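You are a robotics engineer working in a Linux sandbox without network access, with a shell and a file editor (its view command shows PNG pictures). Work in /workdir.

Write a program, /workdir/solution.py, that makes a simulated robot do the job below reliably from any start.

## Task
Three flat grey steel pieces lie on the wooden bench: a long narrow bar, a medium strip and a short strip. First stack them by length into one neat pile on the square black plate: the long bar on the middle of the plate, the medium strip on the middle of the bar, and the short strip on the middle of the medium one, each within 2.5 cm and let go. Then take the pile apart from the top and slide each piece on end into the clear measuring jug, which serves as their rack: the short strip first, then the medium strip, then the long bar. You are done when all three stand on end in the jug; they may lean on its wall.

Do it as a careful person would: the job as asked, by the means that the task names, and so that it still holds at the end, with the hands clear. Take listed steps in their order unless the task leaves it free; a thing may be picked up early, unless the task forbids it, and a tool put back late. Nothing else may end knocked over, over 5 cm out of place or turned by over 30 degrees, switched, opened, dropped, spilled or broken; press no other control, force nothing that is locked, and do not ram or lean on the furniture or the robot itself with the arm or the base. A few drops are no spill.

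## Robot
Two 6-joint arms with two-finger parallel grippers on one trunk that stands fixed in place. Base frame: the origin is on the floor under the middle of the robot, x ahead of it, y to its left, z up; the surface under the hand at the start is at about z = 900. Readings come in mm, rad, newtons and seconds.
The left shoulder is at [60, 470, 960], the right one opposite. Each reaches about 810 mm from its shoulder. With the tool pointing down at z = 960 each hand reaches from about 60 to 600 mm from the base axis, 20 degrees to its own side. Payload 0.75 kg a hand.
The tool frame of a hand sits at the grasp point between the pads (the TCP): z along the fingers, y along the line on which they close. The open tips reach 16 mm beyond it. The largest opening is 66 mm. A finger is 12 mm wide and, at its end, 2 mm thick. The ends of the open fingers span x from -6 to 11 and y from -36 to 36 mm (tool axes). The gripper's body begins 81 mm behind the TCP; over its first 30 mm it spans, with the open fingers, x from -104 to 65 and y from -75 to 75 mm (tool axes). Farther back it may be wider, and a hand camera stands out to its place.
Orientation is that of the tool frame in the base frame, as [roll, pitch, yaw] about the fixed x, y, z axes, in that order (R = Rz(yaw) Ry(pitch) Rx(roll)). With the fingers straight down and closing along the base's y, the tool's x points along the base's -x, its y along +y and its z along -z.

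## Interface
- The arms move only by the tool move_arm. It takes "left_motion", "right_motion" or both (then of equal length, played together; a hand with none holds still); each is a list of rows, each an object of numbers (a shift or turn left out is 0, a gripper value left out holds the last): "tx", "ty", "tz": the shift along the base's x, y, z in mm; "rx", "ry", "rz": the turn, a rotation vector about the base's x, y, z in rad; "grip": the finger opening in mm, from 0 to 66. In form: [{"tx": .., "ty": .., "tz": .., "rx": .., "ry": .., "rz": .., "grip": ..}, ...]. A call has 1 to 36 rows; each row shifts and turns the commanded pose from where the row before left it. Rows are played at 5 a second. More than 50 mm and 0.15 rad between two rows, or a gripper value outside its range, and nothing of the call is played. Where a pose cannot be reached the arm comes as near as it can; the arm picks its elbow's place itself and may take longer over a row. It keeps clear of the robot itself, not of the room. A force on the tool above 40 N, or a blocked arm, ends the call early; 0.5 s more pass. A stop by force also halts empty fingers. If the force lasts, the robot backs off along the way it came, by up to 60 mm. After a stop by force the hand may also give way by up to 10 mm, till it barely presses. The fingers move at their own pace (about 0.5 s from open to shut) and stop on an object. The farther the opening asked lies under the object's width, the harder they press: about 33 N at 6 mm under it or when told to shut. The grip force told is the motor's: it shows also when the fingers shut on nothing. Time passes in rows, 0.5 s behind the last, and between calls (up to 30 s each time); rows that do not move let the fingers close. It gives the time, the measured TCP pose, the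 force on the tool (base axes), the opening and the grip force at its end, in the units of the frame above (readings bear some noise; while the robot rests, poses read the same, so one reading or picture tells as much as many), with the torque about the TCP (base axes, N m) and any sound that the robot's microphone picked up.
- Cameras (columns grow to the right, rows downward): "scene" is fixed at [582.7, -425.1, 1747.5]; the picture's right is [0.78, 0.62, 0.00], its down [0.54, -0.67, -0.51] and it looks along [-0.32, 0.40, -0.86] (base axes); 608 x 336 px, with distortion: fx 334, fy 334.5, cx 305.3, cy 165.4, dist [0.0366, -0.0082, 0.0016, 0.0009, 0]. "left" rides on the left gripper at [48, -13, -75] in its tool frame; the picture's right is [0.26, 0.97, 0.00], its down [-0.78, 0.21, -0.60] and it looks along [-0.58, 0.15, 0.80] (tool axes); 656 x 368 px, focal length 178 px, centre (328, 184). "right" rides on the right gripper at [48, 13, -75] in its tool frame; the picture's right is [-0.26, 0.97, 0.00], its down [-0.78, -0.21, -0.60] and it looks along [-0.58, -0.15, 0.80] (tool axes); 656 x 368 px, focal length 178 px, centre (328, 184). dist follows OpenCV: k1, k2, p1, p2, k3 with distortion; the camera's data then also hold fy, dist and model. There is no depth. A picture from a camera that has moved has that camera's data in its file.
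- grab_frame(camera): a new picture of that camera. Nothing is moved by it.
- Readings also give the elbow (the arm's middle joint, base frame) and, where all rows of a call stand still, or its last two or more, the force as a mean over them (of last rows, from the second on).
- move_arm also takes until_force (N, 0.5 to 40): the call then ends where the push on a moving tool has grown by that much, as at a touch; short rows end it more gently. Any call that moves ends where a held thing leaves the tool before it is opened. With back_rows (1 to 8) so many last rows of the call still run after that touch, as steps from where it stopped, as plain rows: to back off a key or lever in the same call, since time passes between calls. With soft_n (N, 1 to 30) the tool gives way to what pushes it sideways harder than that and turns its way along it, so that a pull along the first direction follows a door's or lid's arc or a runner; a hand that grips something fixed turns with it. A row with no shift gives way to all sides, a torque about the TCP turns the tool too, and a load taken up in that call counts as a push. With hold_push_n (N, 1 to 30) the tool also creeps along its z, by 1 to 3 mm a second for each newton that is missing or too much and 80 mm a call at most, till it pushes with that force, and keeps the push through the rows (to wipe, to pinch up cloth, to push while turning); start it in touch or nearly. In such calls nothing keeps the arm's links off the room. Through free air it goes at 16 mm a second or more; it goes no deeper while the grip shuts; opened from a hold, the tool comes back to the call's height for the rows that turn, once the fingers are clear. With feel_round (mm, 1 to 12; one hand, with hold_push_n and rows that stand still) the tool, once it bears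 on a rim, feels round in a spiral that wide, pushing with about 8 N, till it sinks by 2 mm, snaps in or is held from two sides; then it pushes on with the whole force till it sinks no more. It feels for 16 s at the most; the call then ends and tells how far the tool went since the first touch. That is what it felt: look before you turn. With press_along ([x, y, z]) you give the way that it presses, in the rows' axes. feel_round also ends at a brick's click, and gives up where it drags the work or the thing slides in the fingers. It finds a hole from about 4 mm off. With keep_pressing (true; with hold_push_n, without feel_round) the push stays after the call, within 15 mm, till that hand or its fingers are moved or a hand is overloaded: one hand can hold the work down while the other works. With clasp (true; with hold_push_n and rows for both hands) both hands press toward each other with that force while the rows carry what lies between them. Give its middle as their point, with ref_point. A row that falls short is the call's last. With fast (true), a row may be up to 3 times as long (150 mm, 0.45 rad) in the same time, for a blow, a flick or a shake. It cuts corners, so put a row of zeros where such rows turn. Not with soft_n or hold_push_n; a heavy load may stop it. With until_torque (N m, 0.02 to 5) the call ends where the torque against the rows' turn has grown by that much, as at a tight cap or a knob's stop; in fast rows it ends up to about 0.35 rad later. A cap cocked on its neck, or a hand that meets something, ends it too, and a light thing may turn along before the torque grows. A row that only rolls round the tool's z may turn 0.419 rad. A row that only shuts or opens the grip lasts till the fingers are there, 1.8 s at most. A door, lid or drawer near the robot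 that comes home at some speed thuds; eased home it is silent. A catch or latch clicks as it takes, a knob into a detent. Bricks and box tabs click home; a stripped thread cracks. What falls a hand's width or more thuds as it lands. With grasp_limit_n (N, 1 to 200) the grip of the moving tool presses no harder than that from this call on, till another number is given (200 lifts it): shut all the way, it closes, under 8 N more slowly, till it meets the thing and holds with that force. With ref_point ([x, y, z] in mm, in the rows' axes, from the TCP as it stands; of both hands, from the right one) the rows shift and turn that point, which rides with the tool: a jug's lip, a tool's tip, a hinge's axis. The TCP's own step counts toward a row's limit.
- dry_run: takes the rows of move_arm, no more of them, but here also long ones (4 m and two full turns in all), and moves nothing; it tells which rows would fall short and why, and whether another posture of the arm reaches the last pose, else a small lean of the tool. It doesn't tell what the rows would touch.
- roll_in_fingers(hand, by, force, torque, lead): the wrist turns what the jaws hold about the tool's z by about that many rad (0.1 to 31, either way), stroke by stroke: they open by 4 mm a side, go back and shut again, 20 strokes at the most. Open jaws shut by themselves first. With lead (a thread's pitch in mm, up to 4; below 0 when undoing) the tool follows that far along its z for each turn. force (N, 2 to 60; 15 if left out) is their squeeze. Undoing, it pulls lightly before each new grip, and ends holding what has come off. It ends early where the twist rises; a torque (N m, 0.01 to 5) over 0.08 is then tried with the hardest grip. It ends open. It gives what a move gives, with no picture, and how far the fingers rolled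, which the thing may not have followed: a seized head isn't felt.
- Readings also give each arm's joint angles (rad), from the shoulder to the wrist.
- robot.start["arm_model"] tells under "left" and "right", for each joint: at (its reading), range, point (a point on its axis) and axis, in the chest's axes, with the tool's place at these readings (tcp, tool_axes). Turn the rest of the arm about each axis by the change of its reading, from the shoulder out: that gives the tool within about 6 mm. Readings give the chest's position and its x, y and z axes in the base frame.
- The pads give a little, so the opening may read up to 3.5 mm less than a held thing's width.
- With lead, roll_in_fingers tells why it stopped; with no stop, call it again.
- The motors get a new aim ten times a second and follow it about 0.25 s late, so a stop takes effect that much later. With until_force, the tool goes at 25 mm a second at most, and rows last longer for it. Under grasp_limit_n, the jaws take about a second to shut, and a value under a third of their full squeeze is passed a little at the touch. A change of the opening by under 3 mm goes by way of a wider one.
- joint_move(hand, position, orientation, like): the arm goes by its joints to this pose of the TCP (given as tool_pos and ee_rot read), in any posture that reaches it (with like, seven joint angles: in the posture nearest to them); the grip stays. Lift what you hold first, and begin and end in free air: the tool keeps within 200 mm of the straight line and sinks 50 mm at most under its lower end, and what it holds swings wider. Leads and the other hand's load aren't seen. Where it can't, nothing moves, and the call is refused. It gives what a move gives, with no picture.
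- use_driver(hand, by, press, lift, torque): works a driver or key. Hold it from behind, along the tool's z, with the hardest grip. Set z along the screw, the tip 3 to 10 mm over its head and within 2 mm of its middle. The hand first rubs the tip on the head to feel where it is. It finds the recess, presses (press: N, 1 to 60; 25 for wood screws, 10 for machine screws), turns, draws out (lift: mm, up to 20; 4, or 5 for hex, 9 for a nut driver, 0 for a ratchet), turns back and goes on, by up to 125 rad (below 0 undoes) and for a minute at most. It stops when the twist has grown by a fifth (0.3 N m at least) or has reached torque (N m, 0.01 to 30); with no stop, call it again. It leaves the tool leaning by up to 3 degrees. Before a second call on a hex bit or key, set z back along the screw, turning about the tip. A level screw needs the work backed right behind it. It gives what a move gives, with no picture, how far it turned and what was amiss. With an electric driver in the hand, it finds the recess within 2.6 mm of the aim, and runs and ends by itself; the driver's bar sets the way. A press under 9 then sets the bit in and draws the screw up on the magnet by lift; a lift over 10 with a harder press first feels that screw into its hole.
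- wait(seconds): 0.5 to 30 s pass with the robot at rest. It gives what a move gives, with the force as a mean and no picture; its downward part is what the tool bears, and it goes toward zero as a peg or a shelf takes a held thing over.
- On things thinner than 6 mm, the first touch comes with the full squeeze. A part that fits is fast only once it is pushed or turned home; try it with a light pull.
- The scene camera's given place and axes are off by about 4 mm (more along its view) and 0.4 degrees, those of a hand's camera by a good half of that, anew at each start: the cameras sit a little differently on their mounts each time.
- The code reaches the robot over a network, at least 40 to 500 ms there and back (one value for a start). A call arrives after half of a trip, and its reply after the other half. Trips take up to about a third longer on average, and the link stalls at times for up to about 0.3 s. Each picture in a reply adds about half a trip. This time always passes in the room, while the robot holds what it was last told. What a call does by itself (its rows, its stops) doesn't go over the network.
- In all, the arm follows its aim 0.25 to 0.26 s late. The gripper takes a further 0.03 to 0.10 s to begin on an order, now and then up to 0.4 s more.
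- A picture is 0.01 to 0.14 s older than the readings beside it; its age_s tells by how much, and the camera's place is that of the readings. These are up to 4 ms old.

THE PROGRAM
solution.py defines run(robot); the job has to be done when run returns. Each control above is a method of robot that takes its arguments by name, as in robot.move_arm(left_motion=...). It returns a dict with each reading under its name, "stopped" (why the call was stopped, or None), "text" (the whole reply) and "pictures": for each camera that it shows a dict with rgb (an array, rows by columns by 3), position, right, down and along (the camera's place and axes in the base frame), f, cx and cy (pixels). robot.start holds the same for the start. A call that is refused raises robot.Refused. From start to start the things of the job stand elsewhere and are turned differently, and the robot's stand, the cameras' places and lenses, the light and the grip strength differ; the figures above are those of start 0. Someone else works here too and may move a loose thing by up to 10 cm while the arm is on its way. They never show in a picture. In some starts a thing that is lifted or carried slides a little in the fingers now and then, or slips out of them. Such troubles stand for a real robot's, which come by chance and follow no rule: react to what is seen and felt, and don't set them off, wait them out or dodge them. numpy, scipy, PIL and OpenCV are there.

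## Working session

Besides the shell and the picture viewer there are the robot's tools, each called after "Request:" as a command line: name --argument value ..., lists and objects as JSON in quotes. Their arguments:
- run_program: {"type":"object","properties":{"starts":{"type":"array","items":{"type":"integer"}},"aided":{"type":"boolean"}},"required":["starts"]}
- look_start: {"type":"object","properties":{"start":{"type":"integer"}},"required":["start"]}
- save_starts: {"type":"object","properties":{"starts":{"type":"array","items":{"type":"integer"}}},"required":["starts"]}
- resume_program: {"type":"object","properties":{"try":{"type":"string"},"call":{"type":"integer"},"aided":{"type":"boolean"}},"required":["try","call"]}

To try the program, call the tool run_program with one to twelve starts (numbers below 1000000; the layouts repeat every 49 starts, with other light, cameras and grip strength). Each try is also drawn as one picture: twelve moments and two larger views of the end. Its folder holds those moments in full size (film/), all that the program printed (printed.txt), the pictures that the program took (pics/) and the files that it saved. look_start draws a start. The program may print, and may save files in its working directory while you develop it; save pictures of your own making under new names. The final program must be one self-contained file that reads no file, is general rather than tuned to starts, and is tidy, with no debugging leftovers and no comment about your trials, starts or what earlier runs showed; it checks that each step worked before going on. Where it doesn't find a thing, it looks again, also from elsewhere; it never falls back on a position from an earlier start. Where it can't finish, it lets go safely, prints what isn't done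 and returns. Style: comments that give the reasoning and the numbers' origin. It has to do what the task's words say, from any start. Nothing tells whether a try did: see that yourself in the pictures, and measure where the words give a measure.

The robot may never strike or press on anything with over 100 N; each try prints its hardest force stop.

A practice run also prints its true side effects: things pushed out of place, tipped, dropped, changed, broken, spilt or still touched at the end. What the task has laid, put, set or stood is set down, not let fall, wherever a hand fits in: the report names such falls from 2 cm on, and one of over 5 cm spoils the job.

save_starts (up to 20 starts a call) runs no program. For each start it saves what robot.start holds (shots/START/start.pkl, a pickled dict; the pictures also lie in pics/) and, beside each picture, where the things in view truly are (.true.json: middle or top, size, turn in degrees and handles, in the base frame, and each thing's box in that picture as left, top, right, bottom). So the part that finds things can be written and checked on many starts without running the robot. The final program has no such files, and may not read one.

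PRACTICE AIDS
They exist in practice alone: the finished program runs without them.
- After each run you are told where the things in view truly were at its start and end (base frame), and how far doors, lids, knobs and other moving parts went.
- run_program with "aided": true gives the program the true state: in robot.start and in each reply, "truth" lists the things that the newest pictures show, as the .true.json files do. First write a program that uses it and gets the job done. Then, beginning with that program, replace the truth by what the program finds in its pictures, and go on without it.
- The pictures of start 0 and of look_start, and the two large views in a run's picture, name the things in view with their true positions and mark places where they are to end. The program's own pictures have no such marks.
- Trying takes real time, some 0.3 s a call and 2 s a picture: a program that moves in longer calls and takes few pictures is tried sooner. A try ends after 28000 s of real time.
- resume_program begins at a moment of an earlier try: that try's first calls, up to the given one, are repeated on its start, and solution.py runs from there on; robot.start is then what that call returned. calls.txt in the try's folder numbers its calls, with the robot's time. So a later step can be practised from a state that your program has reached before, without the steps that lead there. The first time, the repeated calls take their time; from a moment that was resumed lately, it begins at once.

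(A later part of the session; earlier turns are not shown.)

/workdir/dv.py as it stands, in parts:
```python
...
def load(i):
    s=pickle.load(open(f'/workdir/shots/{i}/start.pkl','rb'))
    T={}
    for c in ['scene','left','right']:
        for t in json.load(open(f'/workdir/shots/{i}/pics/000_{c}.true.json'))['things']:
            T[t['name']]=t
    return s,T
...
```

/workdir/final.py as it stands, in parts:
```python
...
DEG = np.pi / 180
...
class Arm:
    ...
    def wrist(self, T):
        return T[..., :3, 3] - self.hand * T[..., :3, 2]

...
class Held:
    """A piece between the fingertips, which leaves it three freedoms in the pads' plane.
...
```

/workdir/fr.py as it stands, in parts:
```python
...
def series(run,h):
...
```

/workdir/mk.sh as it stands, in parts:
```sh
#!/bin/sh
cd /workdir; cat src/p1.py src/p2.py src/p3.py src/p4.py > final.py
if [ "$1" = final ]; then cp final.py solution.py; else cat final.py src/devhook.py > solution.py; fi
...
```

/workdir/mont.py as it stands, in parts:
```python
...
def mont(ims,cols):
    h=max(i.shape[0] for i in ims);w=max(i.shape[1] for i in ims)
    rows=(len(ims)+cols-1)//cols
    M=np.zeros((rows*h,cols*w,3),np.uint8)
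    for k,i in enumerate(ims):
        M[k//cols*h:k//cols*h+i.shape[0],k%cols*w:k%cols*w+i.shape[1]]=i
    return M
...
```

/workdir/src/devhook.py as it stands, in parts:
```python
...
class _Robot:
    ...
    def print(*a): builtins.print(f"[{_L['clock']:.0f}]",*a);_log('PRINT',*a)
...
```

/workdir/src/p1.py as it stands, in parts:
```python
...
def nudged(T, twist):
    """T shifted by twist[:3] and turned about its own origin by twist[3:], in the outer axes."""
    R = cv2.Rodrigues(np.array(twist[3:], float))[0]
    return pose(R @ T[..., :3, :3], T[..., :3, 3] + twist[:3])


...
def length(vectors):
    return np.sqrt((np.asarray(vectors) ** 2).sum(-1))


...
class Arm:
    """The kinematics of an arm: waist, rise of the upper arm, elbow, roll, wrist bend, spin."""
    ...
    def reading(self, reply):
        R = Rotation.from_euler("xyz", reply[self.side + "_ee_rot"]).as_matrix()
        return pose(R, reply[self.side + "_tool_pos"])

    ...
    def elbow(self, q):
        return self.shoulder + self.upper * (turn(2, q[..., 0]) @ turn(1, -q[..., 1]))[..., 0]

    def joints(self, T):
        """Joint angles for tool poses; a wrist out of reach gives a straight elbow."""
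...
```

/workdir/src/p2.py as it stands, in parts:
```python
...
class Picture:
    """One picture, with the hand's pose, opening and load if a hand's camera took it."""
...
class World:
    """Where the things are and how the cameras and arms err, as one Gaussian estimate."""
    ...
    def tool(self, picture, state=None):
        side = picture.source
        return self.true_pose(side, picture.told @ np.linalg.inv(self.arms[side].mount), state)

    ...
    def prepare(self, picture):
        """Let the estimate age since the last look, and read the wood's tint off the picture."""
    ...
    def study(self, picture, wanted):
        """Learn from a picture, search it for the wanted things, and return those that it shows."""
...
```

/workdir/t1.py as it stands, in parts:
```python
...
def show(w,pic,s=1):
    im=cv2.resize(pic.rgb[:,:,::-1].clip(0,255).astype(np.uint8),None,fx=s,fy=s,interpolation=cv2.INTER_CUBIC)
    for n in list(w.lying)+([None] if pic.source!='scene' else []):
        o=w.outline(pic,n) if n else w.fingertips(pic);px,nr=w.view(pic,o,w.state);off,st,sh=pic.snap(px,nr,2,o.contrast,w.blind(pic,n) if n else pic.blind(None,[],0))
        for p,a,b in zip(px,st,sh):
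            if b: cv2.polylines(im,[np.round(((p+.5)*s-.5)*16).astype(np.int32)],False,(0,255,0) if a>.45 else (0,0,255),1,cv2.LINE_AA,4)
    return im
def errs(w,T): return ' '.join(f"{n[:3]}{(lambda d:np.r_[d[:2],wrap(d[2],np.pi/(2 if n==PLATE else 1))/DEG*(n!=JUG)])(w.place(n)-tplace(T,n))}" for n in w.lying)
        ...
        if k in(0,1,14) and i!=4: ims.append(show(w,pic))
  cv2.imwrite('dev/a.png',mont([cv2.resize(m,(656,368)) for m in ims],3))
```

```bash
cd /workdir; export OMP_NUM_THREADS=1; cat >> fr.py <<'E'
E
cat > fr3.py <<'E'
exec(open('fr.py').read().split("if __name__")[0])
def jac(arm,q):
    T=arm.tool(q);J=np.zeros((6,6))
    for j in range(6):
        U=arm.tool(q+1e-5*np.eye(6)[j]);J[:3,j]=(U-T)[:3,3]/1e-5/1000;J[3:,j]=Rotation.from_matrix(U[:3,:3]@T[:3,:3].T).as_rotvec()/1e-5
    return J
if __name__=='__main__':
  arm,o=series(sys.argv[1],sys.argv[2]);a,b=int(sys.argv[3]),int(sys.argv[4]);last=o[0]['q']
  for e in o:
    tau=-jac(arm,e['q']).T@np.r_[e['F'],e['tq']]
    if a<=e['i']<=b: print('%3d'%e['i'],'%2d'%(len(e['qs'])-1),'dq',' '.join('%6.0f'%v for v in (e['q']-last)*1e3),'| e',' '.join('%5.1f'%v for v in (e['qs'][-1]-e['q'])*1e3),'| tau',' '.join('%5.2f'%v for v in tau),'| q',' '.join('%4.0f'%v for v in e['q'][1:3]/DEG),'L' if e['ff']>5 and e['w']>10 else '')
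    last=e['q']
E
python fr3.py runs/010_start13 right 0 140; cat runs/010_start13/calls.txt | head -12 | cut -c1-300; python - <<'E'
import pickle
L=pickle.load(open('/workdir/runs/010_start13/log.pkl','rb'))
for i in (1,2,3,9): print(L['calls'][i][2]['left_joint angles'],L['calls'][i][2]['left_tool_pos'],[l for l in L['calls'][i][2]['text'].split('\n') if not l.startswith(('left_','right_','chest','clock'))])
print(L['start']['arm_model']['left']['range'])
E
```

```text
 11  2 dq      0      0      0      0      0      0 | e  -0.5  -8.7  -9.1   1.4   8.1  -0.2 | tau  0.39  1.11 -4.93  0.22 -2.89 -0.01 | q   74   60 
 12  3 dq      1    -89   -320     -1    235      2 | e  -1.8 -12.0 -13.4   4.2  12.5  -1.1 | tau -0.38  2.19 -5.36 -0.27 -3.19  0.09 | q   69   42 
 16  2 dq    -78     15     45     -6    -23    -86 | e  -2.5  29.1  20.3  -5.6  -9.9   0.2 | tau -0.25 -0.73  5.03 -0.18  3.70 -0.02 | q   69   44 
 17 11 dq  -1068    549    584    111   -337  -1029 | e  15.2  17.2  21.8 -14.9 -19.5  11.9 | tau  0.31 -0.89  4.71 -0.03  2.32 -0.08 | q  101   78 
 18  3 dq   -220     83     97     70    -37   -206 | e  25.0  22.7  26.7 -25.0 -24.3  17.2 | tau  0.12 -0.74  4.36 -0.31  2.05 -0.05 | q  106   83 
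 20  2 dq    153    -23     23    -62    -34     84 | e  27.1  -6.2  17.7 -28.4 -15.7  23.0 | tau  0.32 -1.45  1.91  0.05 -0.00  0.03 | q  104   85 
 21  4 dq    399   -253    -14    -98    -14    236 | e  16.6 -12.5  -2.2 -19.9 -14.3  16.2 | tau  0.47  1.24 -4.79  0.26 -2.79  0.04 | q   90   84 
 22  3 dq    158   -121    -50    -17     -1     89 | e  15.3 -11.2  -4.4 -15.5  -6.7  15.6 | tau  0.25  1.19 -4.88  0.13 -2.79  0.04 | q   83   81 
 24  2 dq     75    -66    -59     -1    -22     39 | e  13.6  -7.8  -5.0 -15.9 -12.9  12.0 | tau  0.19  1.16 -4.68  0.04 -2.95  0.02 | q   79   78 
 25  5 dq    310   -257   -275    -25    -91    155 | e   9.1 -15.2 -21.9 -15.6  -0.5   7.1 | tau  0.18  1.93 -5.76 -0.08 -3.94  0.05 | q   64   62 
 26  3 dq    106   -112   -150     -9      6     48 | e  11.9 -11.4 -15.9 -19.8  -1.3  12.2 | tau  0.20  2.71 -6.17 -0.13 -3.97  0.08 | q   58   53 
 28  2 dq    -46     14     37     -7     -7    -19 | e   3.1  32.7  11.7 -16.3 -10.4   2.9 | tau -0.39 -1.73  6.61 -0.16  4.66 -0.04 | q   59   55 
 29 14 dq   -989    717    424    183    124   -562 | e  12.5  25.7  21.9 -22.1  -9.6   8.5 | tau -0.18 -0.73  4.58 -0.41  3.06 -0.04 | q  100   80 
 30  3 dq   -156     97     54     17     57    -87 | e  19.5  25.5  20.6 -24.2 -10.7  18.2 | tau -0.09  0.10  3.13 -0.31  2.48 -0.01 | q  105   83 
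 58  2 dq     98    -15     32    -36    -63     86 | e  28.4  -1.8  19.6 -26.7 -18.1  22.7 | tau  0.16 -1.68  2.28 -0.09  0.10  0.05 | q  105   85 
 59 13 dq    836   -731   -192   -208   -363    824 | e   4.9 -14.1 -16.9 -13.2   1.9  10.4 | tau  0.10  1.48 -5.22 -0.24 -3.07 -0.00 | q   63   74 
 60  3 dq     83    -92    -80    -18     -4     94 | e   3.4 -15.8 -28.4  -5.0   8.4   2.2 | tau  0.18  1.51 -5.48 -0.26 -3.69  0.04 | q   57   69 
 62  1 dq      2     -4     -7     -0     -1      2 | e   1.5 -12.2 -21.9  -4.5   9.7   0.4 | tau  0.73  1.93 -6.07 -0.04 -3.56  0.00 | q   57   69 
 63  1 dq     -1     -7      9      9    -25     -1 | e  -2.4 -15.7  -8.3  -2.4   3.5  -0.0 | tau -0.30 -2.42  2.38  0.15  0.47  0.02 | q   57   69 
 64  1 dq     -4    -12     22      3    -27     -2 | e  -3.2 -15.6  -9.2  -3.4   8.3   2.1 | tau -0.46 -2.65  2.76 -0.02  0.68 -0.01 | q   56   70 
 65  1 dq     -4    -14     17     -1    -24      1 | e  -1.9 -18.3 -12.5  -4.5   4.6   4.3 | tau -0.26 -2.01  1.41  0.01  0.01 -0.01 | q   55   71 
 66  1 dq     -2     -8     11      2    -27     -2 | e   0.3 -22.0 -19.3  -8.1  11.8   9.2 | tau -0.91 -2.94  3.02 -0.31  0.76 -0.05 | q   55   72 
 67  1 dq      0    -11      1     -1     -1      4 | e   1.9 -18.2 -24.3 -10.7  12.7   9.7 | tau  0.21  0.40 -3.97 -0.04 -2.54  0.03 | q   54   72 
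 68  1 dq      0     -1     -1     -1     -2     -1 | e   2.6 -21.4 -20.2 -13.2  -0.6  12.7 | tau -0.20 -1.95 -0.84 -0.10 -1.69  0.04 | q   54   72 
 69  1 dq      2     -0      2     -7    -17      4 | e   1.2 -24.6 -18.2  -8.5   2.9  12.0 | tau -0.12 -5.98  3.54 -0.04 -0.22  0.03 | q   54   72 
 70  1 dq      0     -1     -3     -2      7      1 | e   0.9 -16.3 -27.6  -6.0  15.0   8.9 | tau  0.48  2.59 -6.17 -0.25 -3.25 -0.05 | q   54   72 
 71  1 dq     -0     -0     -1      1      3      1 | e   1.3 -16.1 -26.7  -6.9  12.4   7.9 | tau  0.44  0.45 -4.23  0.03 -2.69  0.01 | q   54   72 L
 72  5 dq      3      3    -40      3     98     -1 | e   6.0  35.7 -35.9  -6.4  18.4   5.8 | tau  0.75  6.79 -4.22  0.13  0.05  0.01 | q   54   70 L
 73  1 dq      4     47    -37      2     32     -3 | e   8.0  39.5 -24.7  -8.0   7.8   7.3 | tau  0.35  6.46 -4.22 -0.06 -0.10 -0.00 | q   57   68 L
 74  3 dq    121     49     75   -120   -111    219 | e   8.5  38.3  -8.4 -18.9   2.6  13.7 | tau -0.97  2.25  4.58 -0.12  4.13 -0.04 | q   60   72 L
 75  4 dq    198    -63   -145    -70    167    364 | e  -0.6 -10.4 -37.6   2.3  16.1   6.4 | tau  1.60  4.41 -8.12 -0.39 -4.27  0.08 | q   56   64 L
 76  4 dq     28   -282   -437    114    241     61 | e   0.6  -5.7 -37.0   6.9  16.4   6.1 | tau  1.34  5.98 -8.88 -0.11 -5.59  0.07 | q   40   39 L
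 78  1 dq     -2     -5     39     14    -39      2 | e  -6.1   9.9 -18.8   4.4   6.8  -5.3 | tau -1.03  0.12  2.70 -0.09  2.59  0.02 | q   40   41 L
 79  1 dq     -9      1     61     -1    -57     -6 | e  -8.4  16.6 -25.5   2.9   9.6  -8.2 | tau -0.68  0.40  3.44 -0.23  3.33 -0.06 | q   40   44 L
 80  1 dq     -8     -1      5      0    -18     -3 | e  -5.9  17.0 -18.2   0.6   3.4  -6.9 | tau -0.13  0.08  3.54  0.08  3.22 -0.06 | q   40   45 L
 81  1 dq     -0      1      5     -0     -6      0 | e  -3.3  15.6 -15.4  -1.7   2.1  -6.0 | tau -0.23  1.31  0.48 -0.12  0.91 -0.00 | q   40   45 L
 82  1 dq     -0      0     12     -2    -12     -2 | e  -1.0  13.2 -22.3  -2.2  10.6  -3.1 | tau -0.26  0.31  3.10 -0.09  2.86 -0.07 | q   40   46 L
 83  1 dq     -0      0      5      1     -7     -0 | e   0.6   8.3 -28.2  -3.7  17.7   0.8 | tau -0.47 -0.21  2.91 -0.15  2.42 -0.07 | q   40   46 L
 84  1 dq      2      0      1     -6     -1      2 | e  -0.2   1.9 -31.9   0.3  21.1   3.1 | tau  0.50  0.57  0.74 -0.02  1.08 -0.01 | q   40   46 L
 85  1 dq      1     -1     -1     -3      5      9 | e  -2.0  -3.8 -35.0   7.1  19.6  -3.9 | tau  0.83  3.41 -5.23 -0.07 -2.98  0.04 | q   40   46 L
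 86  1 dq      0     -0    -12     -1     20     -1 | e  -2.2  -1.2 -44.2   8.2  23.8  -7.0 | tau  0.49  6.51 -8.79 -0.50 -4.78 -0.02 | q   40   45 L
 87  1 dq     -0     -1     -1      1      2     -1 | e  -1.9  -0.2 -42.8   6.7  21.8  -6.4 | tau -0.33 -0.39  0.66 -0.12  0.35 -0.02 | q   40   45 
 88  5 dq     11      0   -129      1    129     -6 | e   0.1   8.0 -31.6   5.6  19.3  -7.9 | tau  0.93  3.73 -4.81  0.01 -2.67 -0.03 | q   40   38 
 89  1 dq      3     -1     -5      2      9    -10 | e   0.5  25.9 -15.5   3.2  17.1  -0.8 | tau -0.75  0.21  3.24  0.02  3.66 -0.00 | q   40   37 
 90  1 dq      0      1      1     -0     -0      0 | e   0.2  25.2 -16.7   3.2  17.5  -1.2 | tau -0.18 -2.01  2.76  0.08  1.54  0.02 | q   40   37 
 93  1 dq      0      0      2     -0     -2      0 | e   0.1  24.7 -18.8   3.2  19.2  -1.6 | tau -0.08 -0.85  1.71  0.02  1.17 -0.01 | q   40   38 
 94  2 dq    -44     79    105     -1    -44    -51 | e  -5.9  30.4  -6.8   8.0   5.4  -5.8 | tau -1.20 -2.10  7.20  0.16  5.63 -0.03 | q   44   44 
 95 19 dq  -1186    951    613    318    120  -1426 | e  15.2  21.7   6.2 -20.1 -10.4   9.4 | tau -0.00  2.40 -2.75  0.28 -0.09 -0.04 | q   99   79 
 96  3 dq   -126    107     53     10     22   -156 | e  13.0  22.8  16.0 -17.1 -13.1  10.4 | tau -0.29  1.42 -0.25 -0.14  1.09 -0.03 | q  105   82 
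 98  2 dq     91     11     91    -27    -83     75 | e  24.3  19.5  20.9 -25.9 -17.4  20.2 | tau  0.79 -0.12  3.93  0.18  2.16  0.01 | q  105   87 
 99  7 dq    570   -130    402   -194   -494    567 | e  21.8 -10.1  15.4 -24.4 -10.8  31.6 | tau  0.50 -1.96  2.54  0.27  0.19 -0.01 | q   98  110 
100  3 dq    125    -97     66    -32   -126    146 | e  15.9 -24.6   0.7 -21.1  -5.9  29.0 | tau  0.38 -1.87  2.58  0.21  0.33 -0.02 | q   92  114 
102  1 dq      3    -18      1     -4     -4      6 | e   7.4 -22.7 -10.9 -16.7  -8.3  23.3 | tau -0.07  0.29 -2.77 -0.25 -1.97 -0.03 | q   91  114 
103  1 dq     -8     -3    -11      3     -0      1 | e   7.4 -17.4 -10.9 -15.3 -10.9  17.3 | tau -0.40  1.47 -4.84 -0.36 -2.42  0.02 | q   91  113 
104  1 dq     -0     -0     -1     -0      0     -0 | e   7.7 -17.2  -9.4 -15.0 -11.2  17.5 | tau -0.27  1.38 -5.17 -0.28 -2.57  0.02 | q   91  113 
105  1 dq     -1    -21      9     -2    -54     -1 | e   4.6 -20.4   1.9 -14.6  -8.4  14.8 | tau -0.05 -1.82  2.44 -0.11  0.35 -0.12 | q   90  114 
106  1 dq     -2    -16     26     -3    -29      1 | e   1.5 -24.9  -4.4 -12.2  -3.2  11.5 | tau -0.64 -1.51  1.62 -0.24  0.09 -0.03 | q   89  115 
107  1 dq     -5    -35      5      0    -35     -1 | e   0.1 -24.0  -1.4 -13.2  -7.4  11.5 | tau -0.46 -1.87  2.10 -0.25  0.18 -0.08 | q   87  115 
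108  1 dq     -4    -11      5      2    -17     -4 | e   1.0 -24.4   2.4 -17.5 -12.8  16.0 | tau -0.14 -1.79  2.29 -0.12  0.32 -0.09 | q   86  116 
109  1 dq     -1     -4      4     -1     -8      1 | e   2.5 -24.4   3.6 -21.3 -15.3  19.4 | tau -0.29 -2.05  2.73 -0.17  0.46 -0.09 | q   86  116 
110  1 dq     -2     -6      8     -5    -19     -1 | e   5.7 -23.9  -0.8 -20.4  -7.4  24.9 | tau -0.14 -1.99  2.64 -0.08  0.45 -0.05 | q   86  116 
111  1 dq     -0     -2      2     -2     -5      4 | e   8.6 -29.7  -1.9 -18.1  -7.3  26.6 | tau  0.15 -3.62  2.47  0.08 -0.34  0.09 | q   86  117 
112  1 dq      2     -0      1     -4     -2      4 | e  10.0 -36.8  -2.3 -11.9  -8.4  24.3 | tau  0.10 -5.51  3.42  0.42 -0.41 -0.00 | q   86  117 
113  1 dq     -1     -0     -2      8      7    -13 | e  11.4 -25.1 -10.3 -17.6   5.8  33.8 | tau -0.22  0.08 -2.66  0.06 -1.21  0.15 | q   86  116 
114  1 dq      3     -0     -1     -3      3     13 | e   8.4 -24.9  -9.6 -14.9   2.4  20.3 | tau  0.28 -0.65 -2.14  0.05 -1.14  0.07 | q   86  116 L
115  5 dq     13     54    -36      6    145      1 | e   6.5  16.7 -18.2 -10.5  -1.4  11.4 | tau  0.31  4.46 -4.08  0.07 -0.03  0.04 | q   89  114 L
116  1 dq     -2     52    -17     12     13    -15 | e   8.1  11.1 -20.5 -19.7  -2.2  20.0 | tau -0.41  4.26 -4.22 -0.31 -0.22  0.02 | q   92  113 L
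117  3 dq     75    -58    -89    -43     14    126 | e  11.1 -18.7 -25.4 -19.9   5.8  26.0 | tau  0.78  2.96 -6.96 -0.14 -2.76 -0.04 | q   88  108 L
118 13 dq    463   -668   -911   -121    417    694 | e  -2.8 -12.0 -40.7   0.3  18.7  -2.6 | tau  1.22  4.63 -8.09 -0.69 -4.46  0.05 | q   50   56 L
119  4 dq     66   -127   -231      2    114     77 | e  -3.2  -9.1 -43.7   2.4  21.1  -2.3 | tau  1.59  5.35 -8.42 -0.52 -5.17  0.04 | q   43   43 L
121  1 dq      1     -0     -2     -0      3      0 | e  -2.7   1.6 -32.8   6.8  16.7   0.9 | tau -0.07  1.84 -2.12 -0.17 -1.28  0.02 | q   43   43 L
122  1 dq      0     -1     30      3    -38     12 | e  -9.0   8.1 -12.9   8.5   6.0  -4.4 | tau -1.05 -0.53  2.21  0.02  1.66  0.11 | q   43   44 L
123  1 dq    -11      1     46      2    -42      0 | e  -9.3   7.1 -20.0   7.6  11.3  -8.1 | tau -1.04 -0.38  2.86  0.02  2.26  0.06 | q   43   47 L
124  1 dq     -8     -0     24      1    -34      1 | e  -7.6  -3.8 -23.0   4.7  12.8 -10.1 | tau -0.61 -0.36  1.18  0.01  0.68 -0.02 | q   43   48 L
125  1 dq      0     -2      4     -1     -2     -5 | e  -4.8 -12.2 -36.3   2.2  23.6  -7.2 | tau  0.42  1.91 -3.36 -0.39 -1.95 -0.08 | q   43   49 L
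126  1 dq      1    -12     -4     -1      9      1 | e  -3.9 -10.3 -40.4   0.6  18.7  -4.4 | tau  1.45  4.38 -7.97 -0.55 -5.17  0.01 | q   42   48 L
127  1 dq     -0     -3     -2     -3    -14      1 | e  -5.0  -9.4 -32.6   1.3  14.1  -1.9 | tau  0.44  0.43 -1.21 -0.19 -1.17  0.02 | q   42   48 L
128  1 dq     -0     -1      1      1     -9      1 | e  -5.9  -7.8 -24.5   0.5  16.7  -0.0 | tau -0.51 -0.58  0.38 -0.32  0.01  0.06 | q   42   48 L
129  1 dq      0     -3     -6     -3     21      5 | e  -6.2  -2.4 -33.0   4.0  12.9  -9.1 | tau  0.78  4.82 -8.04 -0.76 -4.79 -0.04 | q   42   48 L
130  1 dq     -1     -0      0      2      0     -1 | e  -5.6  -2.3 -33.2   2.1  12.7  -8.1 | tau -0.05 -0.33  0.34 -0.07  0.14 -0.02 | q   42   48 
131  5 dq     12     -0    -96     -3    109    -10 | e   1.2  16.7 -35.2   6.6  20.4  -7.9 | tau  1.02  4.17 -3.61 -0.23 -1.07 -0.03 | q   42   42 
132  1 dq     11     11    -20      1     28     -1 | e  -1.0  28.5 -26.2  10.2  13.0  -7.7 | tau -0.18  1.98  0.49  0.02  1.62 -0.03 | q   42   41 
133  1 dq      1      1     -5     -1      4     -3 | e  -1.8  27.4 -21.1  11.6   9.0  -5.1 | tau -0.49  0.85  2.75  0.14  3.09 -0.04 | q   42   41 
135  2 dq    -53     85    104     15    -62    -56 | e  -4.4  31.7  -2.1   7.4   4.9  -5.2 | tau -1.75 -1.88  6.84  0.15  5.23 -0.03 | q   47   47 
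136 18 dq  -1200    897    564    377    150  -1462 | e   9.5  28.1  10.8 -14.4  -9.5   7.7 | tau -0.25  2.32 -2.85  0.12 -0.22 -0.05 | q   98   79 
137  3 dq   -140    115     59     26     32   -159 | e   7.1  20.9   7.7 -15.3  -7.5  -0.6 | tau -0.44  1.54 -0.98 -0.21  0.69 -0.08 | q  105   83 
1 1.1 s move_arm
2 2.1 s move_arm
3 3.1 s move_arm
4 4.0 s move_arm
5 4.9 s move_arm
6 5.8 s move_arm
7 6.6 s move_arm
8 7.5 s move_arm
9 8.4 s move_arm
10 9.3 s move_arm
11 10.4 s move_arm
12 11.7 s move_arm
[1.061, 0.541, 0.0, 0.419, 0.0, 2.194, 1.059] [279.2, 78.6, 1159.3] ['left hand out of reach, approached as far as the arm can: row 2 (row 2: joint 5 at its end (1 is at the shoulder); short by 7.0 mm and 0.0 rad)', "left joints allow a turn about the tool's z of: [4.014, -1.92]"]
[1.061, 0.543, 0.0, 0.414, 0.0, 2.201, 1.059] [278.9, 79.0, 1159.4] ['left hand out of reach, approached as far as the arm can: row 1 (row 1: joint 5 at its end (1 is at the shoulder); short by 8.0 mm and 0.0 rad)', "left joints allow a turn about the tool's z of: [4.014, -1.92]"]
[1.061, 0.531, 0.0, 0.449, 0.0, 2.19, 1.059] [278.1, 80.1, 1156.0] ['left hand out of reach, approached as far as the arm can: row 1 (row 1: joint 5 at its end (1 is at the shoulder); short by 8.0 mm and 0.0 rad)', "left joints allow a turn about the tool's z of: [4.014, -1.92]"]
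[1.061, 0.496, 0.0, 0.457, 0.0, 2.19, 1.061] [274.3, 86.7, 1169.8] ['left hand out of reach, approached as far as the arm can: row 1 (row 1: joint 5 at its end (1 is at the shoulder); short by 3.0 mm and 0.017 rad)', "left joints allow a turn about the tool's z of: [4.014, -1.92]"]
[[-3.05433, 3.05433], [-1.81514, 1.22173], [0.0, 0.0], [0.03491, 3.10669], [-3.05433, 3.05433], [-1.8326, 2.19911], [-3.05433, 3.05433]]
```

```bash
cd /workdir; export OMP_NUM_THREADS=1; cat > fr4.py <<'E'
exec(open('fr3.py').read().split("if __name__=='__main__':\n  arm")[0])
def tauw(arm,e):
    q=e['q'];Jw=np.array([(arm.wrist(arm.tool(q+1e-5*np.eye(6)[j]))-arm.wrist(arm.tool(q)))/1e-2 for j in range(3)])
    J=jac(arm,q);return np.r_[-Jw@e['F'],-J[3:,3:].T@e['tq']]
if __name__=='__main__':
  arm,o=series(sys.argv[1],sys.argv[2]);a,b=int(sys.argv[3]),int(sys.argv[4]);last=o[0]['q']
  for e in o:
    if a<=e['i']<=b: print('%3d'%e['i'],'%2d'%(len(e['qs'])-1),'dcmd',' '.join('%5.0f'%v for v in (e['qs'][-1]-e['qs'][0])[:3]*1e3),'dq',' '.join('%5.0f'%v for v in (e['q']-last)*1e3),'| e',' '.join('%5.1f'%v for v in (e['qs'][-1]-e['q'])*1e3),'| tau',' '.join('%5.2f'%v for v in tauw(arm,e)),'L' if e['ff']>5 and e['w']>10 else '')
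    last=e['q']
E
python fr4.py runs/010_start13 right 0 140
```

```text
 11  2 dcmd     0   -22  -142 dq     0     0     0     0     0     0 | e  -0.5  -8.7  -9.1   1.4   8.1  -0.2 | tau  0.38 -1.78 -2.04  0.02  0.33 -0.01 
 12  3 dcmd     0   -92  -324 dq     1   -89  -320    -1   235     2 | e  -1.8 -12.0 -13.4   4.2  12.5  -1.1 | tau -0.30 -1.00 -2.17 -0.13  0.33  0.09 
 16  2 dcmd   -78    56    79 dq   -78    15    45    -6   -23   -86 | e  -2.5  29.1  20.3  -5.6  -9.9   0.2 | tau -0.25  2.96  1.34 -0.07 -0.34 -0.02 
 17 11 dcmd -1050   537   586 dq -1068   549   584   111  -337 -1029 | e  15.2  17.2  21.8 -14.9 -19.5  11.9 | tau  0.03  1.42  2.41  0.12 -0.37 -0.08 
 18  3 dcmd  -210    89   102 dq  -220    83    97    70   -37  -206 | e  25.0  22.7  26.7 -25.0 -24.3  17.2 | tau -0.16  1.27  2.35  0.12 -0.38 -0.05 
 20  2 dcmd   155   -52    14 dq   153   -23    23   -62   -34    84 | e  27.1  -6.2  17.7 -28.4 -15.7  23.0 | tau  0.34 -1.45  1.91 -0.14 -0.36  0.03 
 21  4 dcmd   388  -259   -34 dq   399  -253   -14   -98   -14   236 | e  16.6 -12.5  -2.2 -19.9 -14.3  16.2 | tau  0.52 -1.55 -2.00 -0.11 -0.37  0.04 
 22  3 dcmd   157  -120   -52 dq   158  -121   -50   -17    -1    89 | e  15.3 -11.2  -4.4 -15.5  -6.7  15.6 | tau  0.28 -1.60 -2.09 -0.03 -0.18  0.04 
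 24  2 dcmd    74   -63   -59 dq    75   -66   -59    -1   -22    39 | e  13.6  -7.8  -5.0 -15.9 -12.9  12.0 | tau  0.19 -1.79 -1.73 -0.06 -0.36  0.02 
 25  5 dcmd   305  -264  -292 dq   310  -257  -275   -25   -91   155 | e   9.1 -15.2 -21.9 -15.6  -0.5   7.1 | tau  0.12 -2.02 -1.82 -0.10 -0.38  0.05 
 26  3 dcmd   108  -108  -144 dq   106  -112  -150    -9     6    48 | e  11.9 -11.4 -15.9 -19.8  -1.3  12.2 | tau  0.15 -1.26 -2.20 -0.14  0.04  0.08 
 28  2 dcmd   -55    58    64 dq   -46    14    37    -7    -7   -19 | e   3.1  32.7  11.7 -16.3 -10.4   2.9 | tau -0.20  2.93  1.96 -0.13 -0.20 -0.04 
 29 14 dcmd  -980   710   434 dq  -989   717   424   183   124  -562 | e  12.5  25.7  21.9 -22.1  -9.6   8.5 | tau -0.49  2.29  1.56  0.15  0.36 -0.04 
 30  3 dcmd  -149    96    53 dq  -156    97    54    17    57   -87 | e  19.5  25.5  20.6 -24.2 -10.7  18.2 | tau -0.36  2.55  0.68  0.12  0.35 -0.01 
 58  2 dcmd   107   -42    31 dq    98   -15    32   -36   -63    86 | e  28.4  -1.8  19.6 -26.7 -18.1  22.7 | tau  0.22 -1.58  2.17 -0.14 -0.37  0.05 
 59 13 dcmd   812  -743  -229 dq   836  -731  -192  -208  -363   824 | e   4.9 -14.1 -16.9 -13.2   1.9  10.4 | tau -0.14 -1.59 -2.15 -0.06  0.19 -0.00 
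 60  3 dcmd    81   -93   -91 dq    83   -92   -80   -18    -4    94 | e   3.4 -15.8 -28.4  -5.0   8.4   2.2 | tau -0.13 -2.18 -1.80 -0.09 -0.24  0.04 
 62  1 dcmd     0     0     0 dq     2    -4    -7    -0    -1     2 | e   1.5 -12.2 -21.9  -4.5   9.7   0.4 | tau  0.37 -1.62 -2.53 -0.02  0.35  0.00 
 63  1 dcmd    -5   -11    23 dq    -1    -7     9     9   -25    -1 | e  -2.4 -15.7  -8.3  -2.4   3.5  -0.0 | tau -0.26 -1.94  1.90  0.14 -0.40  0.02 
 64  1 dcmd    -5   -12    21 dq    -4   -12    22     3   -27    -2 | e  -3.2 -15.6  -9.2  -3.4   8.3   2.1 | tau -0.41 -1.97  2.08  0.02 -0.36 -0.01 
 65  1 dcmd    -3   -17    14 dq    -4   -14    17    -1   -24     1 | e  -1.9 -18.3 -12.5  -4.5   4.6   4.3 | tau -0.27 -1.99  1.39  0.03 -0.26 -0.01 
 66  1 dcmd     0   -12     4 dq    -2    -8    11     2   -27    -2 | e   0.3 -22.0 -19.3  -8.1  11.8   9.2 | tau -0.85 -2.18  2.27 -0.11 -0.38 -0.05 
 67  1 dcmd     2    -8    -4 dq     0   -11     1    -1    -1     4 | e   1.9 -18.2 -24.3 -10.7  12.7   9.7 | tau  0.01 -2.13 -1.44  0.03  0.37  0.03 
 68  1 dcmd     1    -4     3 dq     0    -1    -1    -1    -2    -1 | e   2.6 -21.4 -20.2 -13.2  -0.6  12.7 | tau -0.30 -3.65  0.86 -0.04 -0.37  0.04 
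 69  1 dcmd     1    -3     4 dq     2    -0     2    -7   -17     4 | e   1.2 -24.6 -18.2  -8.5   2.9  12.0 | tau -0.11 -6.21  3.77 -0.24 -0.55  0.03 
 70  1 dcmd     0     7   -12 dq     0    -1    -3    -2     7     1 | e   0.9 -16.3 -27.6  -6.0  15.0   8.9 | tau  0.14 -0.65 -2.93 -0.12  0.37 -0.05 
 71  1 dcmd     0     0     0 dq    -0    -0    -1     1     3     1 | e   1.3 -16.1 -26.7  -6.9  12.4   7.9 | tau  0.18 -2.23 -1.56  0.06  0.40  0.01 L
 72  5 dcmd     8    54   -49 dq     3     3   -40     3    98    -1 | e   6.0  35.7 -35.9  -6.4  18.4   5.8 | tau  0.75  6.84 -4.27  0.10  0.32  0.01 L
 73  1 dcmd     6    51   -26 dq     4    47   -37     2    32    -3 | e   8.0  39.5 -24.7  -8.0   7.8   7.3 | tau  0.34  6.36 -4.12  0.06  0.31 -0.00 L
 74  3 dcmd   122    48    91 dq   121    49    75  -120  -111   219 | e   8.5  38.3  -8.4 -18.9   2.6  13.7 | tau -0.11  6.28  0.55 -0.15 -0.41 -0.04 L
 75  4 dcmd   189  -111  -174 dq   198   -63  -145   -70   167   364 | e  -0.6 -10.4 -37.6   2.3  16.1   6.4 | tau  0.51  0.26 -3.97  0.14  0.28  0.08 L
 76  4 dcmd    29  -277  -436 dq    28  -282  -437   114   241    61 | e   0.6  -5.7 -37.0   6.9  16.4   6.1 | tau  0.43  0.47 -3.36  0.12  0.29  0.07 L
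 78  1 dcmd    -9    10    57 dq    -2    -5    39    14   -39     2 | e  -6.1   9.9 -18.8   4.4   6.8  -5.3 | tau -0.59  2.67  0.15  0.11 -0.35  0.02 L
 79  1 dcmd   -11     8    54 dq    -9     1    61    -1   -57    -6 | e  -8.4  16.6 -25.5   2.9   9.6  -8.2 | tau -0.19  3.69  0.15 -0.18 -0.35 -0.06 L
 80  1 dcmd    -5    -0    13 dq    -8    -1     5     0   -18    -3 | e  -5.9  17.0 -18.2   0.6   3.4  -6.9 | tau  0.32  3.27  0.35 -0.07 -0.38 -0.06 L
 81  1 dcmd     2    -0     8 dq    -0     1     5    -0    -6     0 | e  -3.3  15.6 -15.4  -1.7   2.1  -6.0 | tau -0.08  2.20 -0.41 -0.04 -0.42 -0.00 L
 82  1 dcmd     2    -2     5 dq    -0     0    12    -2   -12    -2 | e  -1.0  13.2 -22.3  -2.2  10.6  -3.1 | tau  0.15  3.14  0.27 -0.18 -0.42 -0.07 L
 83  1 dcmd     1    -5    -0 dq    -0     0     5     1    -7    -0 | e   0.6   8.3 -28.2  -3.7  17.7   0.8 | tau -0.14  2.19  0.51 -0.15 -0.39 -0.07 L
 84  1 dcmd     1    -6    -3 dq     2     0     1    -6    -1     2 | e  -0.2   1.9 -31.9   0.3  21.1   3.1 | tau  0.68  1.64 -0.32 -0.23  0.15 -0.01 L
 85  1 dcmd    -1    -6    -4 dq     1    -1    -1    -3     5     9 | e  -2.0  -3.8 -35.0   7.1  19.6  -3.9 | tau  0.36  0.47 -2.29  0.06  0.36  0.04 L
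 86  1 dcmd     0     2   -22 dq     0    -0   -12    -1    20    -1 | e  -2.2  -1.2 -44.2   8.2  23.8  -7.0 | tau -0.33  1.79 -4.07  0.08  0.32 -0.02 L
 87  1 dcmd     0     0     0 dq    -0    -1    -1     1     2    -1 | e  -1.9  -0.2 -42.8   6.7  21.8  -6.4 | tau -0.29 -0.04  0.31 -0.05 -0.11 -0.02 
 88  5 dcmd    13     8  -118 dq    11     0  -129     1   129    -6 | e   0.1   8.0 -31.6   5.6  19.3  -7.9 | tau  0.45  1.11 -2.19  0.09  0.38 -0.03 
 89  1 dcmd     4    16    11 dq     3    -1    -5     2     9   -10 | e   0.5  25.9 -15.5   3.2  17.1  -0.8 | tau -0.14  3.82 -0.37  0.11  0.27 -0.00 
 90  1 dcmd     0     0     0 dq     0     1     1    -0    -0     0 | e   0.2  25.2 -16.7   3.2  17.5  -1.2 | tau  0.10 -0.50  1.25 -0.09 -0.34  0.02 
 93  1 dcmd     0     0     0 dq     0     0     2    -0    -2     0 | e   0.1  24.7 -18.8   3.2  19.2  -1.6 | tau  0.11  0.30  0.56 -0.08 -0.23 -0.01 
 94  2 dcmd   -50    84   118 dq   -44    79   105    -1   -44   -51 | e  -5.9  30.4  -6.8   8.0   5.4  -5.8 | tau -0.30  3.46  1.64  0.08 -0.37 -0.03 
 95 19 dcmd -1165   942   626 dq -1186   951   613   318   120 -1426 | e  15.2  21.7   6.2 -20.1 -10.4   9.4 | tau -0.10  2.31 -2.65  0.10  0.34 -0.04 
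 96  3 dcmd  -128   109    63 dq  -126   107    53    10    22  -156 | e  13.0  22.8  16.0 -17.1 -13.1  10.4 | tau -0.44  2.50 -1.32  0.16  0.35 -0.03 
 98  2 dcmd   103     8    96 dq    91    11    91   -27   -83    75 | e  24.3  19.5  20.9 -25.9 -17.4  20.2 | tau  0.48  2.03  1.79 -0.13 -0.37  0.01 
 99  7 dcmd   568  -159   396 dq   570  -130   402  -194  -494   567 | e  21.8 -10.1  15.4 -24.4 -10.8  31.6 | tau  0.42 -1.76  2.34 -0.11 -0.36 -0.01 
100  3 dcmd   119  -112    52 dq   125   -97    66   -32  -126   146 | e  15.9 -24.6   0.7 -21.1  -5.9  29.0 | tau  0.34 -1.53  2.23 -0.12 -0.37 -0.02 
102  1 dcmd    -6   -16   -10 dq     3   -18     1    -4    -4     6 | e   7.4 -22.7 -10.9 -16.7  -8.3  23.3 | tau -0.22 -1.69 -0.80 -0.07 -0.41 -0.03 
103  1 dcmd    -8     2   -11 dq    -8    -3   -11     3    -0     1 | e   7.4 -17.4 -10.9 -15.3 -10.9  17.3 | tau -0.49 -0.97 -2.41  0.06 -0.13  0.02 
104  1 dcmd     0     0     0 dq    -0    -0    -1    -0     0    -0 | e   7.7 -17.2  -9.4 -15.0 -11.2  17.5 | tau -0.41 -1.21 -2.58  0.10 -0.01  0.02 
105  1 dcmd    -4   -25    20 dq    -1   -21     9    -2   -54    -1 | e   4.6 -20.4   1.9 -14.6  -8.4  14.8 | tau -0.12 -1.47  2.08 -0.15 -0.37 -0.12 
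106  1 dcmd    -5   -21    20 dq    -2   -16    26    -3   -29     1 | e   1.5 -24.9  -4.4 -12.2  -3.2  11.5 | tau -0.59 -1.43  1.54  0.01 -0.27 -0.03 
107  1 dcmd    -6   -34     8 dq    -5   -35     5     0   -35    -1 | e   0.1 -24.0  -1.4 -13.2  -7.4  11.5 | tau -0.46 -1.69  1.93 -0.10 -0.35 -0.08 
108  1 dcmd    -3   -11     9 dq    -4   -11     5     2   -17    -4 | e   1.0 -24.4   2.4 -17.5 -12.8  16.0 | tau -0.18 -1.47  1.98 -0.12 -0.38 -0.09 
109  1 dcmd     0    -4     5 dq    -1    -4     4    -1    -8     1 | e   2.5 -24.4   3.6 -21.3 -15.3  19.4 | tau -0.30 -1.60  2.28 -0.13 -0.40 -0.09 
110  1 dcmd     1    -6     3 dq    -2    -6     8    -5   -19    -1 | e   5.7 -23.9  -0.8 -20.4  -7.4  24.9 | tau -0.13 -1.54  2.18 -0.12 -0.38 -0.05 
111  1 dcmd     3    -8     0 dq    -0    -2     2    -2    -5     4 | e   8.6 -29.7  -1.9 -18.1  -7.3  26.6 | tau  0.21 -3.96  2.81 -0.16 -0.35  0.09 
112  1 dcmd     3    -7     0 dq     2    -0     1    -4    -2     4 | e  10.0 -36.8  -2.3 -11.9  -8.4  24.3 | tau -0.07 -5.87  3.79  0.26 -0.18 -0.00 
113  1 dcmd     0    12   -10 dq    -1    -0    -2     8     7   -13 | e  11.4 -25.1 -10.3 -17.6   5.8  33.8 | tau -0.17 -1.14 -1.43  0.21  0.45  0.15 
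114  1 dcmd     0     0     0 dq     3    -0    -1    -3     3    13 | e   8.4 -24.9  -9.6 -14.9   2.4  20.3 | tau  0.25 -1.78 -1.00 -0.03  0.56  0.07 L
115  5 dcmd    11    96   -45 dq    13    54   -36     6   145     1 | e   6.5  16.7 -18.2 -10.5  -1.4  11.4 | tau  0.34  4.43 -4.05  0.08  0.32  0.04 L
116  1 dcmd    -1    47   -19 dq    -2    52   -17    12    13   -15 | e   8.1  11.1 -20.5 -19.7  -2.2  20.0 | tau -0.32  4.02 -3.98  0.07  0.30  0.02 L
117  3 dcmd    78   -87   -94 dq    75   -58   -89   -43    14   126 | e  11.1 -18.7 -25.4 -19.9   5.8  26.0 | tau  0.44  0.21 -4.22 -0.10  0.33 -0.04 L
118 13 dcmd   449  -661  -927 dq   463  -668  -911  -121   417   694 | e  -2.8 -12.0 -40.7   0.3  18.7  -2.6 | tau  0.22  0.27 -3.73 -0.17  0.29  0.05 L
119  4 dcmd    65  -124  -234 dq    66  -127  -231     2   114    77 | e  -3.2  -9.1 -43.7   2.4  21.1  -2.3 | tau  0.40  0.32 -3.39 -0.12  0.34  0.04 L
121  1 dcmd     1    11     8 dq     1    -0    -2    -0     3     0 | e  -2.7   1.6 -32.8   6.8  16.7   0.9 | tau -0.35  0.59 -0.87  0.10 -0.36  0.02 L
122  1 dcmd    -6     6    50 dq     0    -1    30     3   -38    12 | e  -9.0   8.1 -12.9   8.5   6.0  -4.4 | tau -0.54  1.05  0.62  0.12 -0.36  0.11 L
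123  1 dcmd   -11    -1    39 dq   -11     1    46     2   -42     0 | e  -9.3   7.1 -20.0   7.6  11.3  -8.1 | tau -0.44  1.80  0.68  0.07 -0.41  0.06 L
124  1 dcmd    -7   -11    21 dq    -8    -0    24     1   -34     1 | e  -7.6  -3.8 -23.0   4.7  12.8 -10.1 | tau -0.47  0.30  0.51  0.10 -0.38 -0.02 L
125  1 dcmd     3   -10    -9 dq     0    -2     4    -1    -2    -5 | e  -4.8 -12.2 -36.3   2.2  23.6  -7.2 | tau -0.09  0.02 -1.48 -0.12  0.32 -0.08 L
126  1 dcmd     1   -11    -9 dq     1   -12    -4    -1     9     1 | e  -3.9 -10.3 -40.4   0.6  18.7  -4.4 | tau  0.24 -0.67 -2.93 -0.17 -0.04  0.01 L
127  1 dcmd    -1    -2     5 dq    -0    -3    -2    -3   -14     1 | e  -5.0  -9.4 -32.6   1.3  14.1  -1.9 | tau  0.19 -0.72 -0.06 -0.25 -0.46  0.02 L
128  1 dcmd    -1     0     9 dq    -0    -1     1     1    -9     1 | e  -5.9  -7.8 -24.5   0.5  16.7  -0.0 | tau -0.42 -0.60  0.40 -0.23 -0.12  0.06 L
129  1 dcmd     0     2   -15 dq     0    -3    -6    -3    21     5 | e  -6.2  -2.4 -33.0   4.0  12.9  -9.1 | tau -0.39  0.16 -3.37 -0.08  0.36 -0.04 L
130  1 dcmd     0     0     0 dq    -1    -0     0     2     0    -1 | e  -5.6  -2.3 -33.2   2.1  12.7  -8.1 | tau -0.04 -0.19  0.20 -0.09 -0.01 -0.02 
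131  5 dcmd    19    19   -98 dq    12    -0   -96    -3   109   -10 | e   1.2  16.7 -35.2   6.6  20.4  -7.9 | tau  0.73  3.14 -2.58 -0.07  0.37 -0.03 
132  1 dcmd     9    22   -11 dq    11    11   -20     1    28    -1 | e  -1.0  28.5 -26.2  10.2  13.0  -7.7 | tau  0.18  3.55 -1.09  0.13  0.03 -0.03 
133  1 dcmd     0     0     0 dq     1     1    -5    -1     4    -3 | e  -1.8  27.4 -21.1  11.6   9.0  -5.1 | tau  0.23  3.86 -0.26  0.10 -0.29 -0.04 
135  2 dcmd   -55    89   123 dq   -53    85   104    15   -62   -56 | e  -4.4  31.7  -2.1   7.4   4.9  -5.2 | tau -0.58  3.22  1.75  0.10 -0.38 -0.03 
136 18 dcmd -1186   894   577 dq -1200   897   564   377   150 -1462 | e   9.5  28.1  10.8 -14.4  -9.5   7.7 | tau -0.30  2.10 -2.63  0.12  0.36 -0.05 
137  3 dcmd  -142   108    56 dq  -140   115    59    26    32  -159 | e   7.1  20.9   7.7 -15.3  -7.5  -0.6 | tau -0.55  2.20 -1.64  0.15  0.35 -0.08 
```

```bash
cd /workdir; export OMP_NUM_THREADS=1; cat > fr5.py <<'E'
exec(open('src/p1.py').read())
import pickle,sys
np.set_printoptions(precision=1,suppress=True,linewidth=220)
def data(run,h,upto=10000):
    L=pickle.load(open(run+'/log.pkl','rb'));s=L['start'];arm=Arm(h,s);q=arm.joints(arm.reading(s));out=[];load=False
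    for i,(k,kw,r) in enumerate(L['calls'][:upto]):
        if h+'_tool_pos' not in r: continue
        T=arm.reading(r);q1=arm.joints(T)
        if h+'_motion' in kw:
            rows=np.array([[row.get(x,0) for x in('tx','ty','tz','rx','ry','rz')] for row in kw[h+'_motion']],float)
            bad=bool(r['stopped']) or 'out of reach' in r['text'] or (len(rows)==1 and T[2,3]<(1022 if load else 955)) or not rows.any()
            out.append(dict(i=i+1,q0=q,q1=q1,rows=rows,bad=bad,load=load,T=T))
        load=r[h+'_finger_force']>5 and r[h+'_gripper_width']>10;q=q1
    return arm,out
def model(arm,q,load,p):
    T=arm.tool(q);w=arm.wrist(T);rs=length((w-arm.shoulder)[:2])/600;re=length((w-arm.elbow(q))[:2])/300
    h=np.abs(np.array([p[0],p[1]+p[2]*rs+p[11]*load,p[3]+p[4]*re,p[5],p[6],p[7]]))*1e-3
    b=np.array([0,p[8]*rs+p[12]*load*rs,p[9]*re+p[13]*load*re,0,p[10],0])*1e-3
    return h,b
def sim(sets,p,verbose=False):
    res=[]
    for arm,o in sets:
        s=np.zeros(6)
        for e in o:
            q=e['q0'].copy();h,b=model(arm,q,e['load'],p);s=np.clip(s,-h,h);C=arm.tool(q+b+s)
            for row in e['rows']:
                C=nudged(C,row);a=arm.joints(C);h,b=model(arm,q,e['load'],p);q=np.clip(q,a-b-h,a-b+h)
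            h,b=model(arm,q,e['load'],p);q=np.clip(q,a-b-h,a-b+h)
            s=np.clip(a-b-e['q1'],-h,h)
            if not e['bad']:
                res.append(np.r_[(arm.tool(q)-e['T'])[:3,3],(q-e['q1'])[3:]*200,(e['rows'][:,:3].sum(0)+arm.tool(e['q0'])[:3,3]-e['T'][:3,3])])
                if verbose: print(e['i'],len(e['rows']),res[-1],(q-e['q1'])*1e3)
    return np.array(res)
if __name__=='__main__':
    sets=[data(r,h,int(u)) for r,u in (a.split(':') for a in sys.argv[1:]) for h in('left','right')]
    p=np.array([4,10,10,8,4,3,7,4,5,-10,5,0,0,0.]);p0=p.copy()
    f=least_squares(lambda p:np.r_[sim(sets,p)[:,:6].ravel(),(p-p0)*.1],p,loss='soft_l1',f_scale=2,diff_step=None,max_nfev=12,x_scale=3,jac='2-point')
    r=sim(sets,f.x);print(f.x,len(r));print('model err pct 50/90/99',np.percentile(length(r[:,:3]),[50,90,99]),'naive',np.percentile(length(r[:,6:]),[50,90,99]))
E
time python fr5.py runs/010_start13:320
```

```text
[ 3.7  3.7 21.1  9.   0.7  3.5  5.   4.1 34.  -1.2 -2.3  1.7 10.9  3.2] 161
model err pct 50/90/99 [ 2.1  4.7 11.7] naive [ 3.7 17.7 27.4]
real	1m12.707s
user	1m12.160s
sys	0m0.192s
```

```bash
cd /workdir; export OMP_NUM_THREADS=1; cat > lk.py <<'E'
"""replay logged looks: python lk.py run idx...  (-r: rerun study; -p plain)"""
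import sys,pickle,time
exec(open('t1.py').read().split("if __name__")[0]);exec(open('src/p3.py').read())
def world_of(L,snap):
    w=World({h:Arm(h,L['start']) for h in('left','right')});w.__dict__.update(pickle.loads(pickle.dumps(snap)));return w
def held_of(t): return None if t is None else Held(*t)
def pic_of(e): return Picture(e['source'],e['data'],e['opening'],held_of(e['held']))
if __name__=='__main__':
    a=[x for x in sys.argv[1:] if not x.startswith('-')];L=pickle.load(open(a[0]+'/log.pkl','rb'));ims=[]
    for i in map(int,a[1:]):
        e=L['looks'][i];pic=pic_of(e)
        if '-r' in sys.argv and e['kind']=='study':
            w=world_of(L,e['before']);print(i,w.study(pic,e['wanted']),errs(w,e['T']) if e['T'] else '')
        else: w=world_of(L,e.get('after',e['before']));w2=world_of(L,e['before']);w2.prepare(pic)
        im=pic.rgb[:,:,::-1].clip(0,255).astype(np.uint8).copy() if '-p' in sys.argv else show(w,pic)
        cv2.putText(im,str(i),(5,18),0,.6,(0,255,255),2);ims.append(cv2.resize(im,(656,368)))
    cv2.imwrite('dev/a.png',mont(ims,3 if len(ims)>4 else 2))
E
python lk.py runs/010_start13 11 14 15 18 19 20 28 29 31; sed -n 313,316p runs/010_start13/calls.txt
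```

```text
313 426.6 s move_arm
314 432.9 s move_arm
315 434.6 s wait
316 436.1 s move_arm
```

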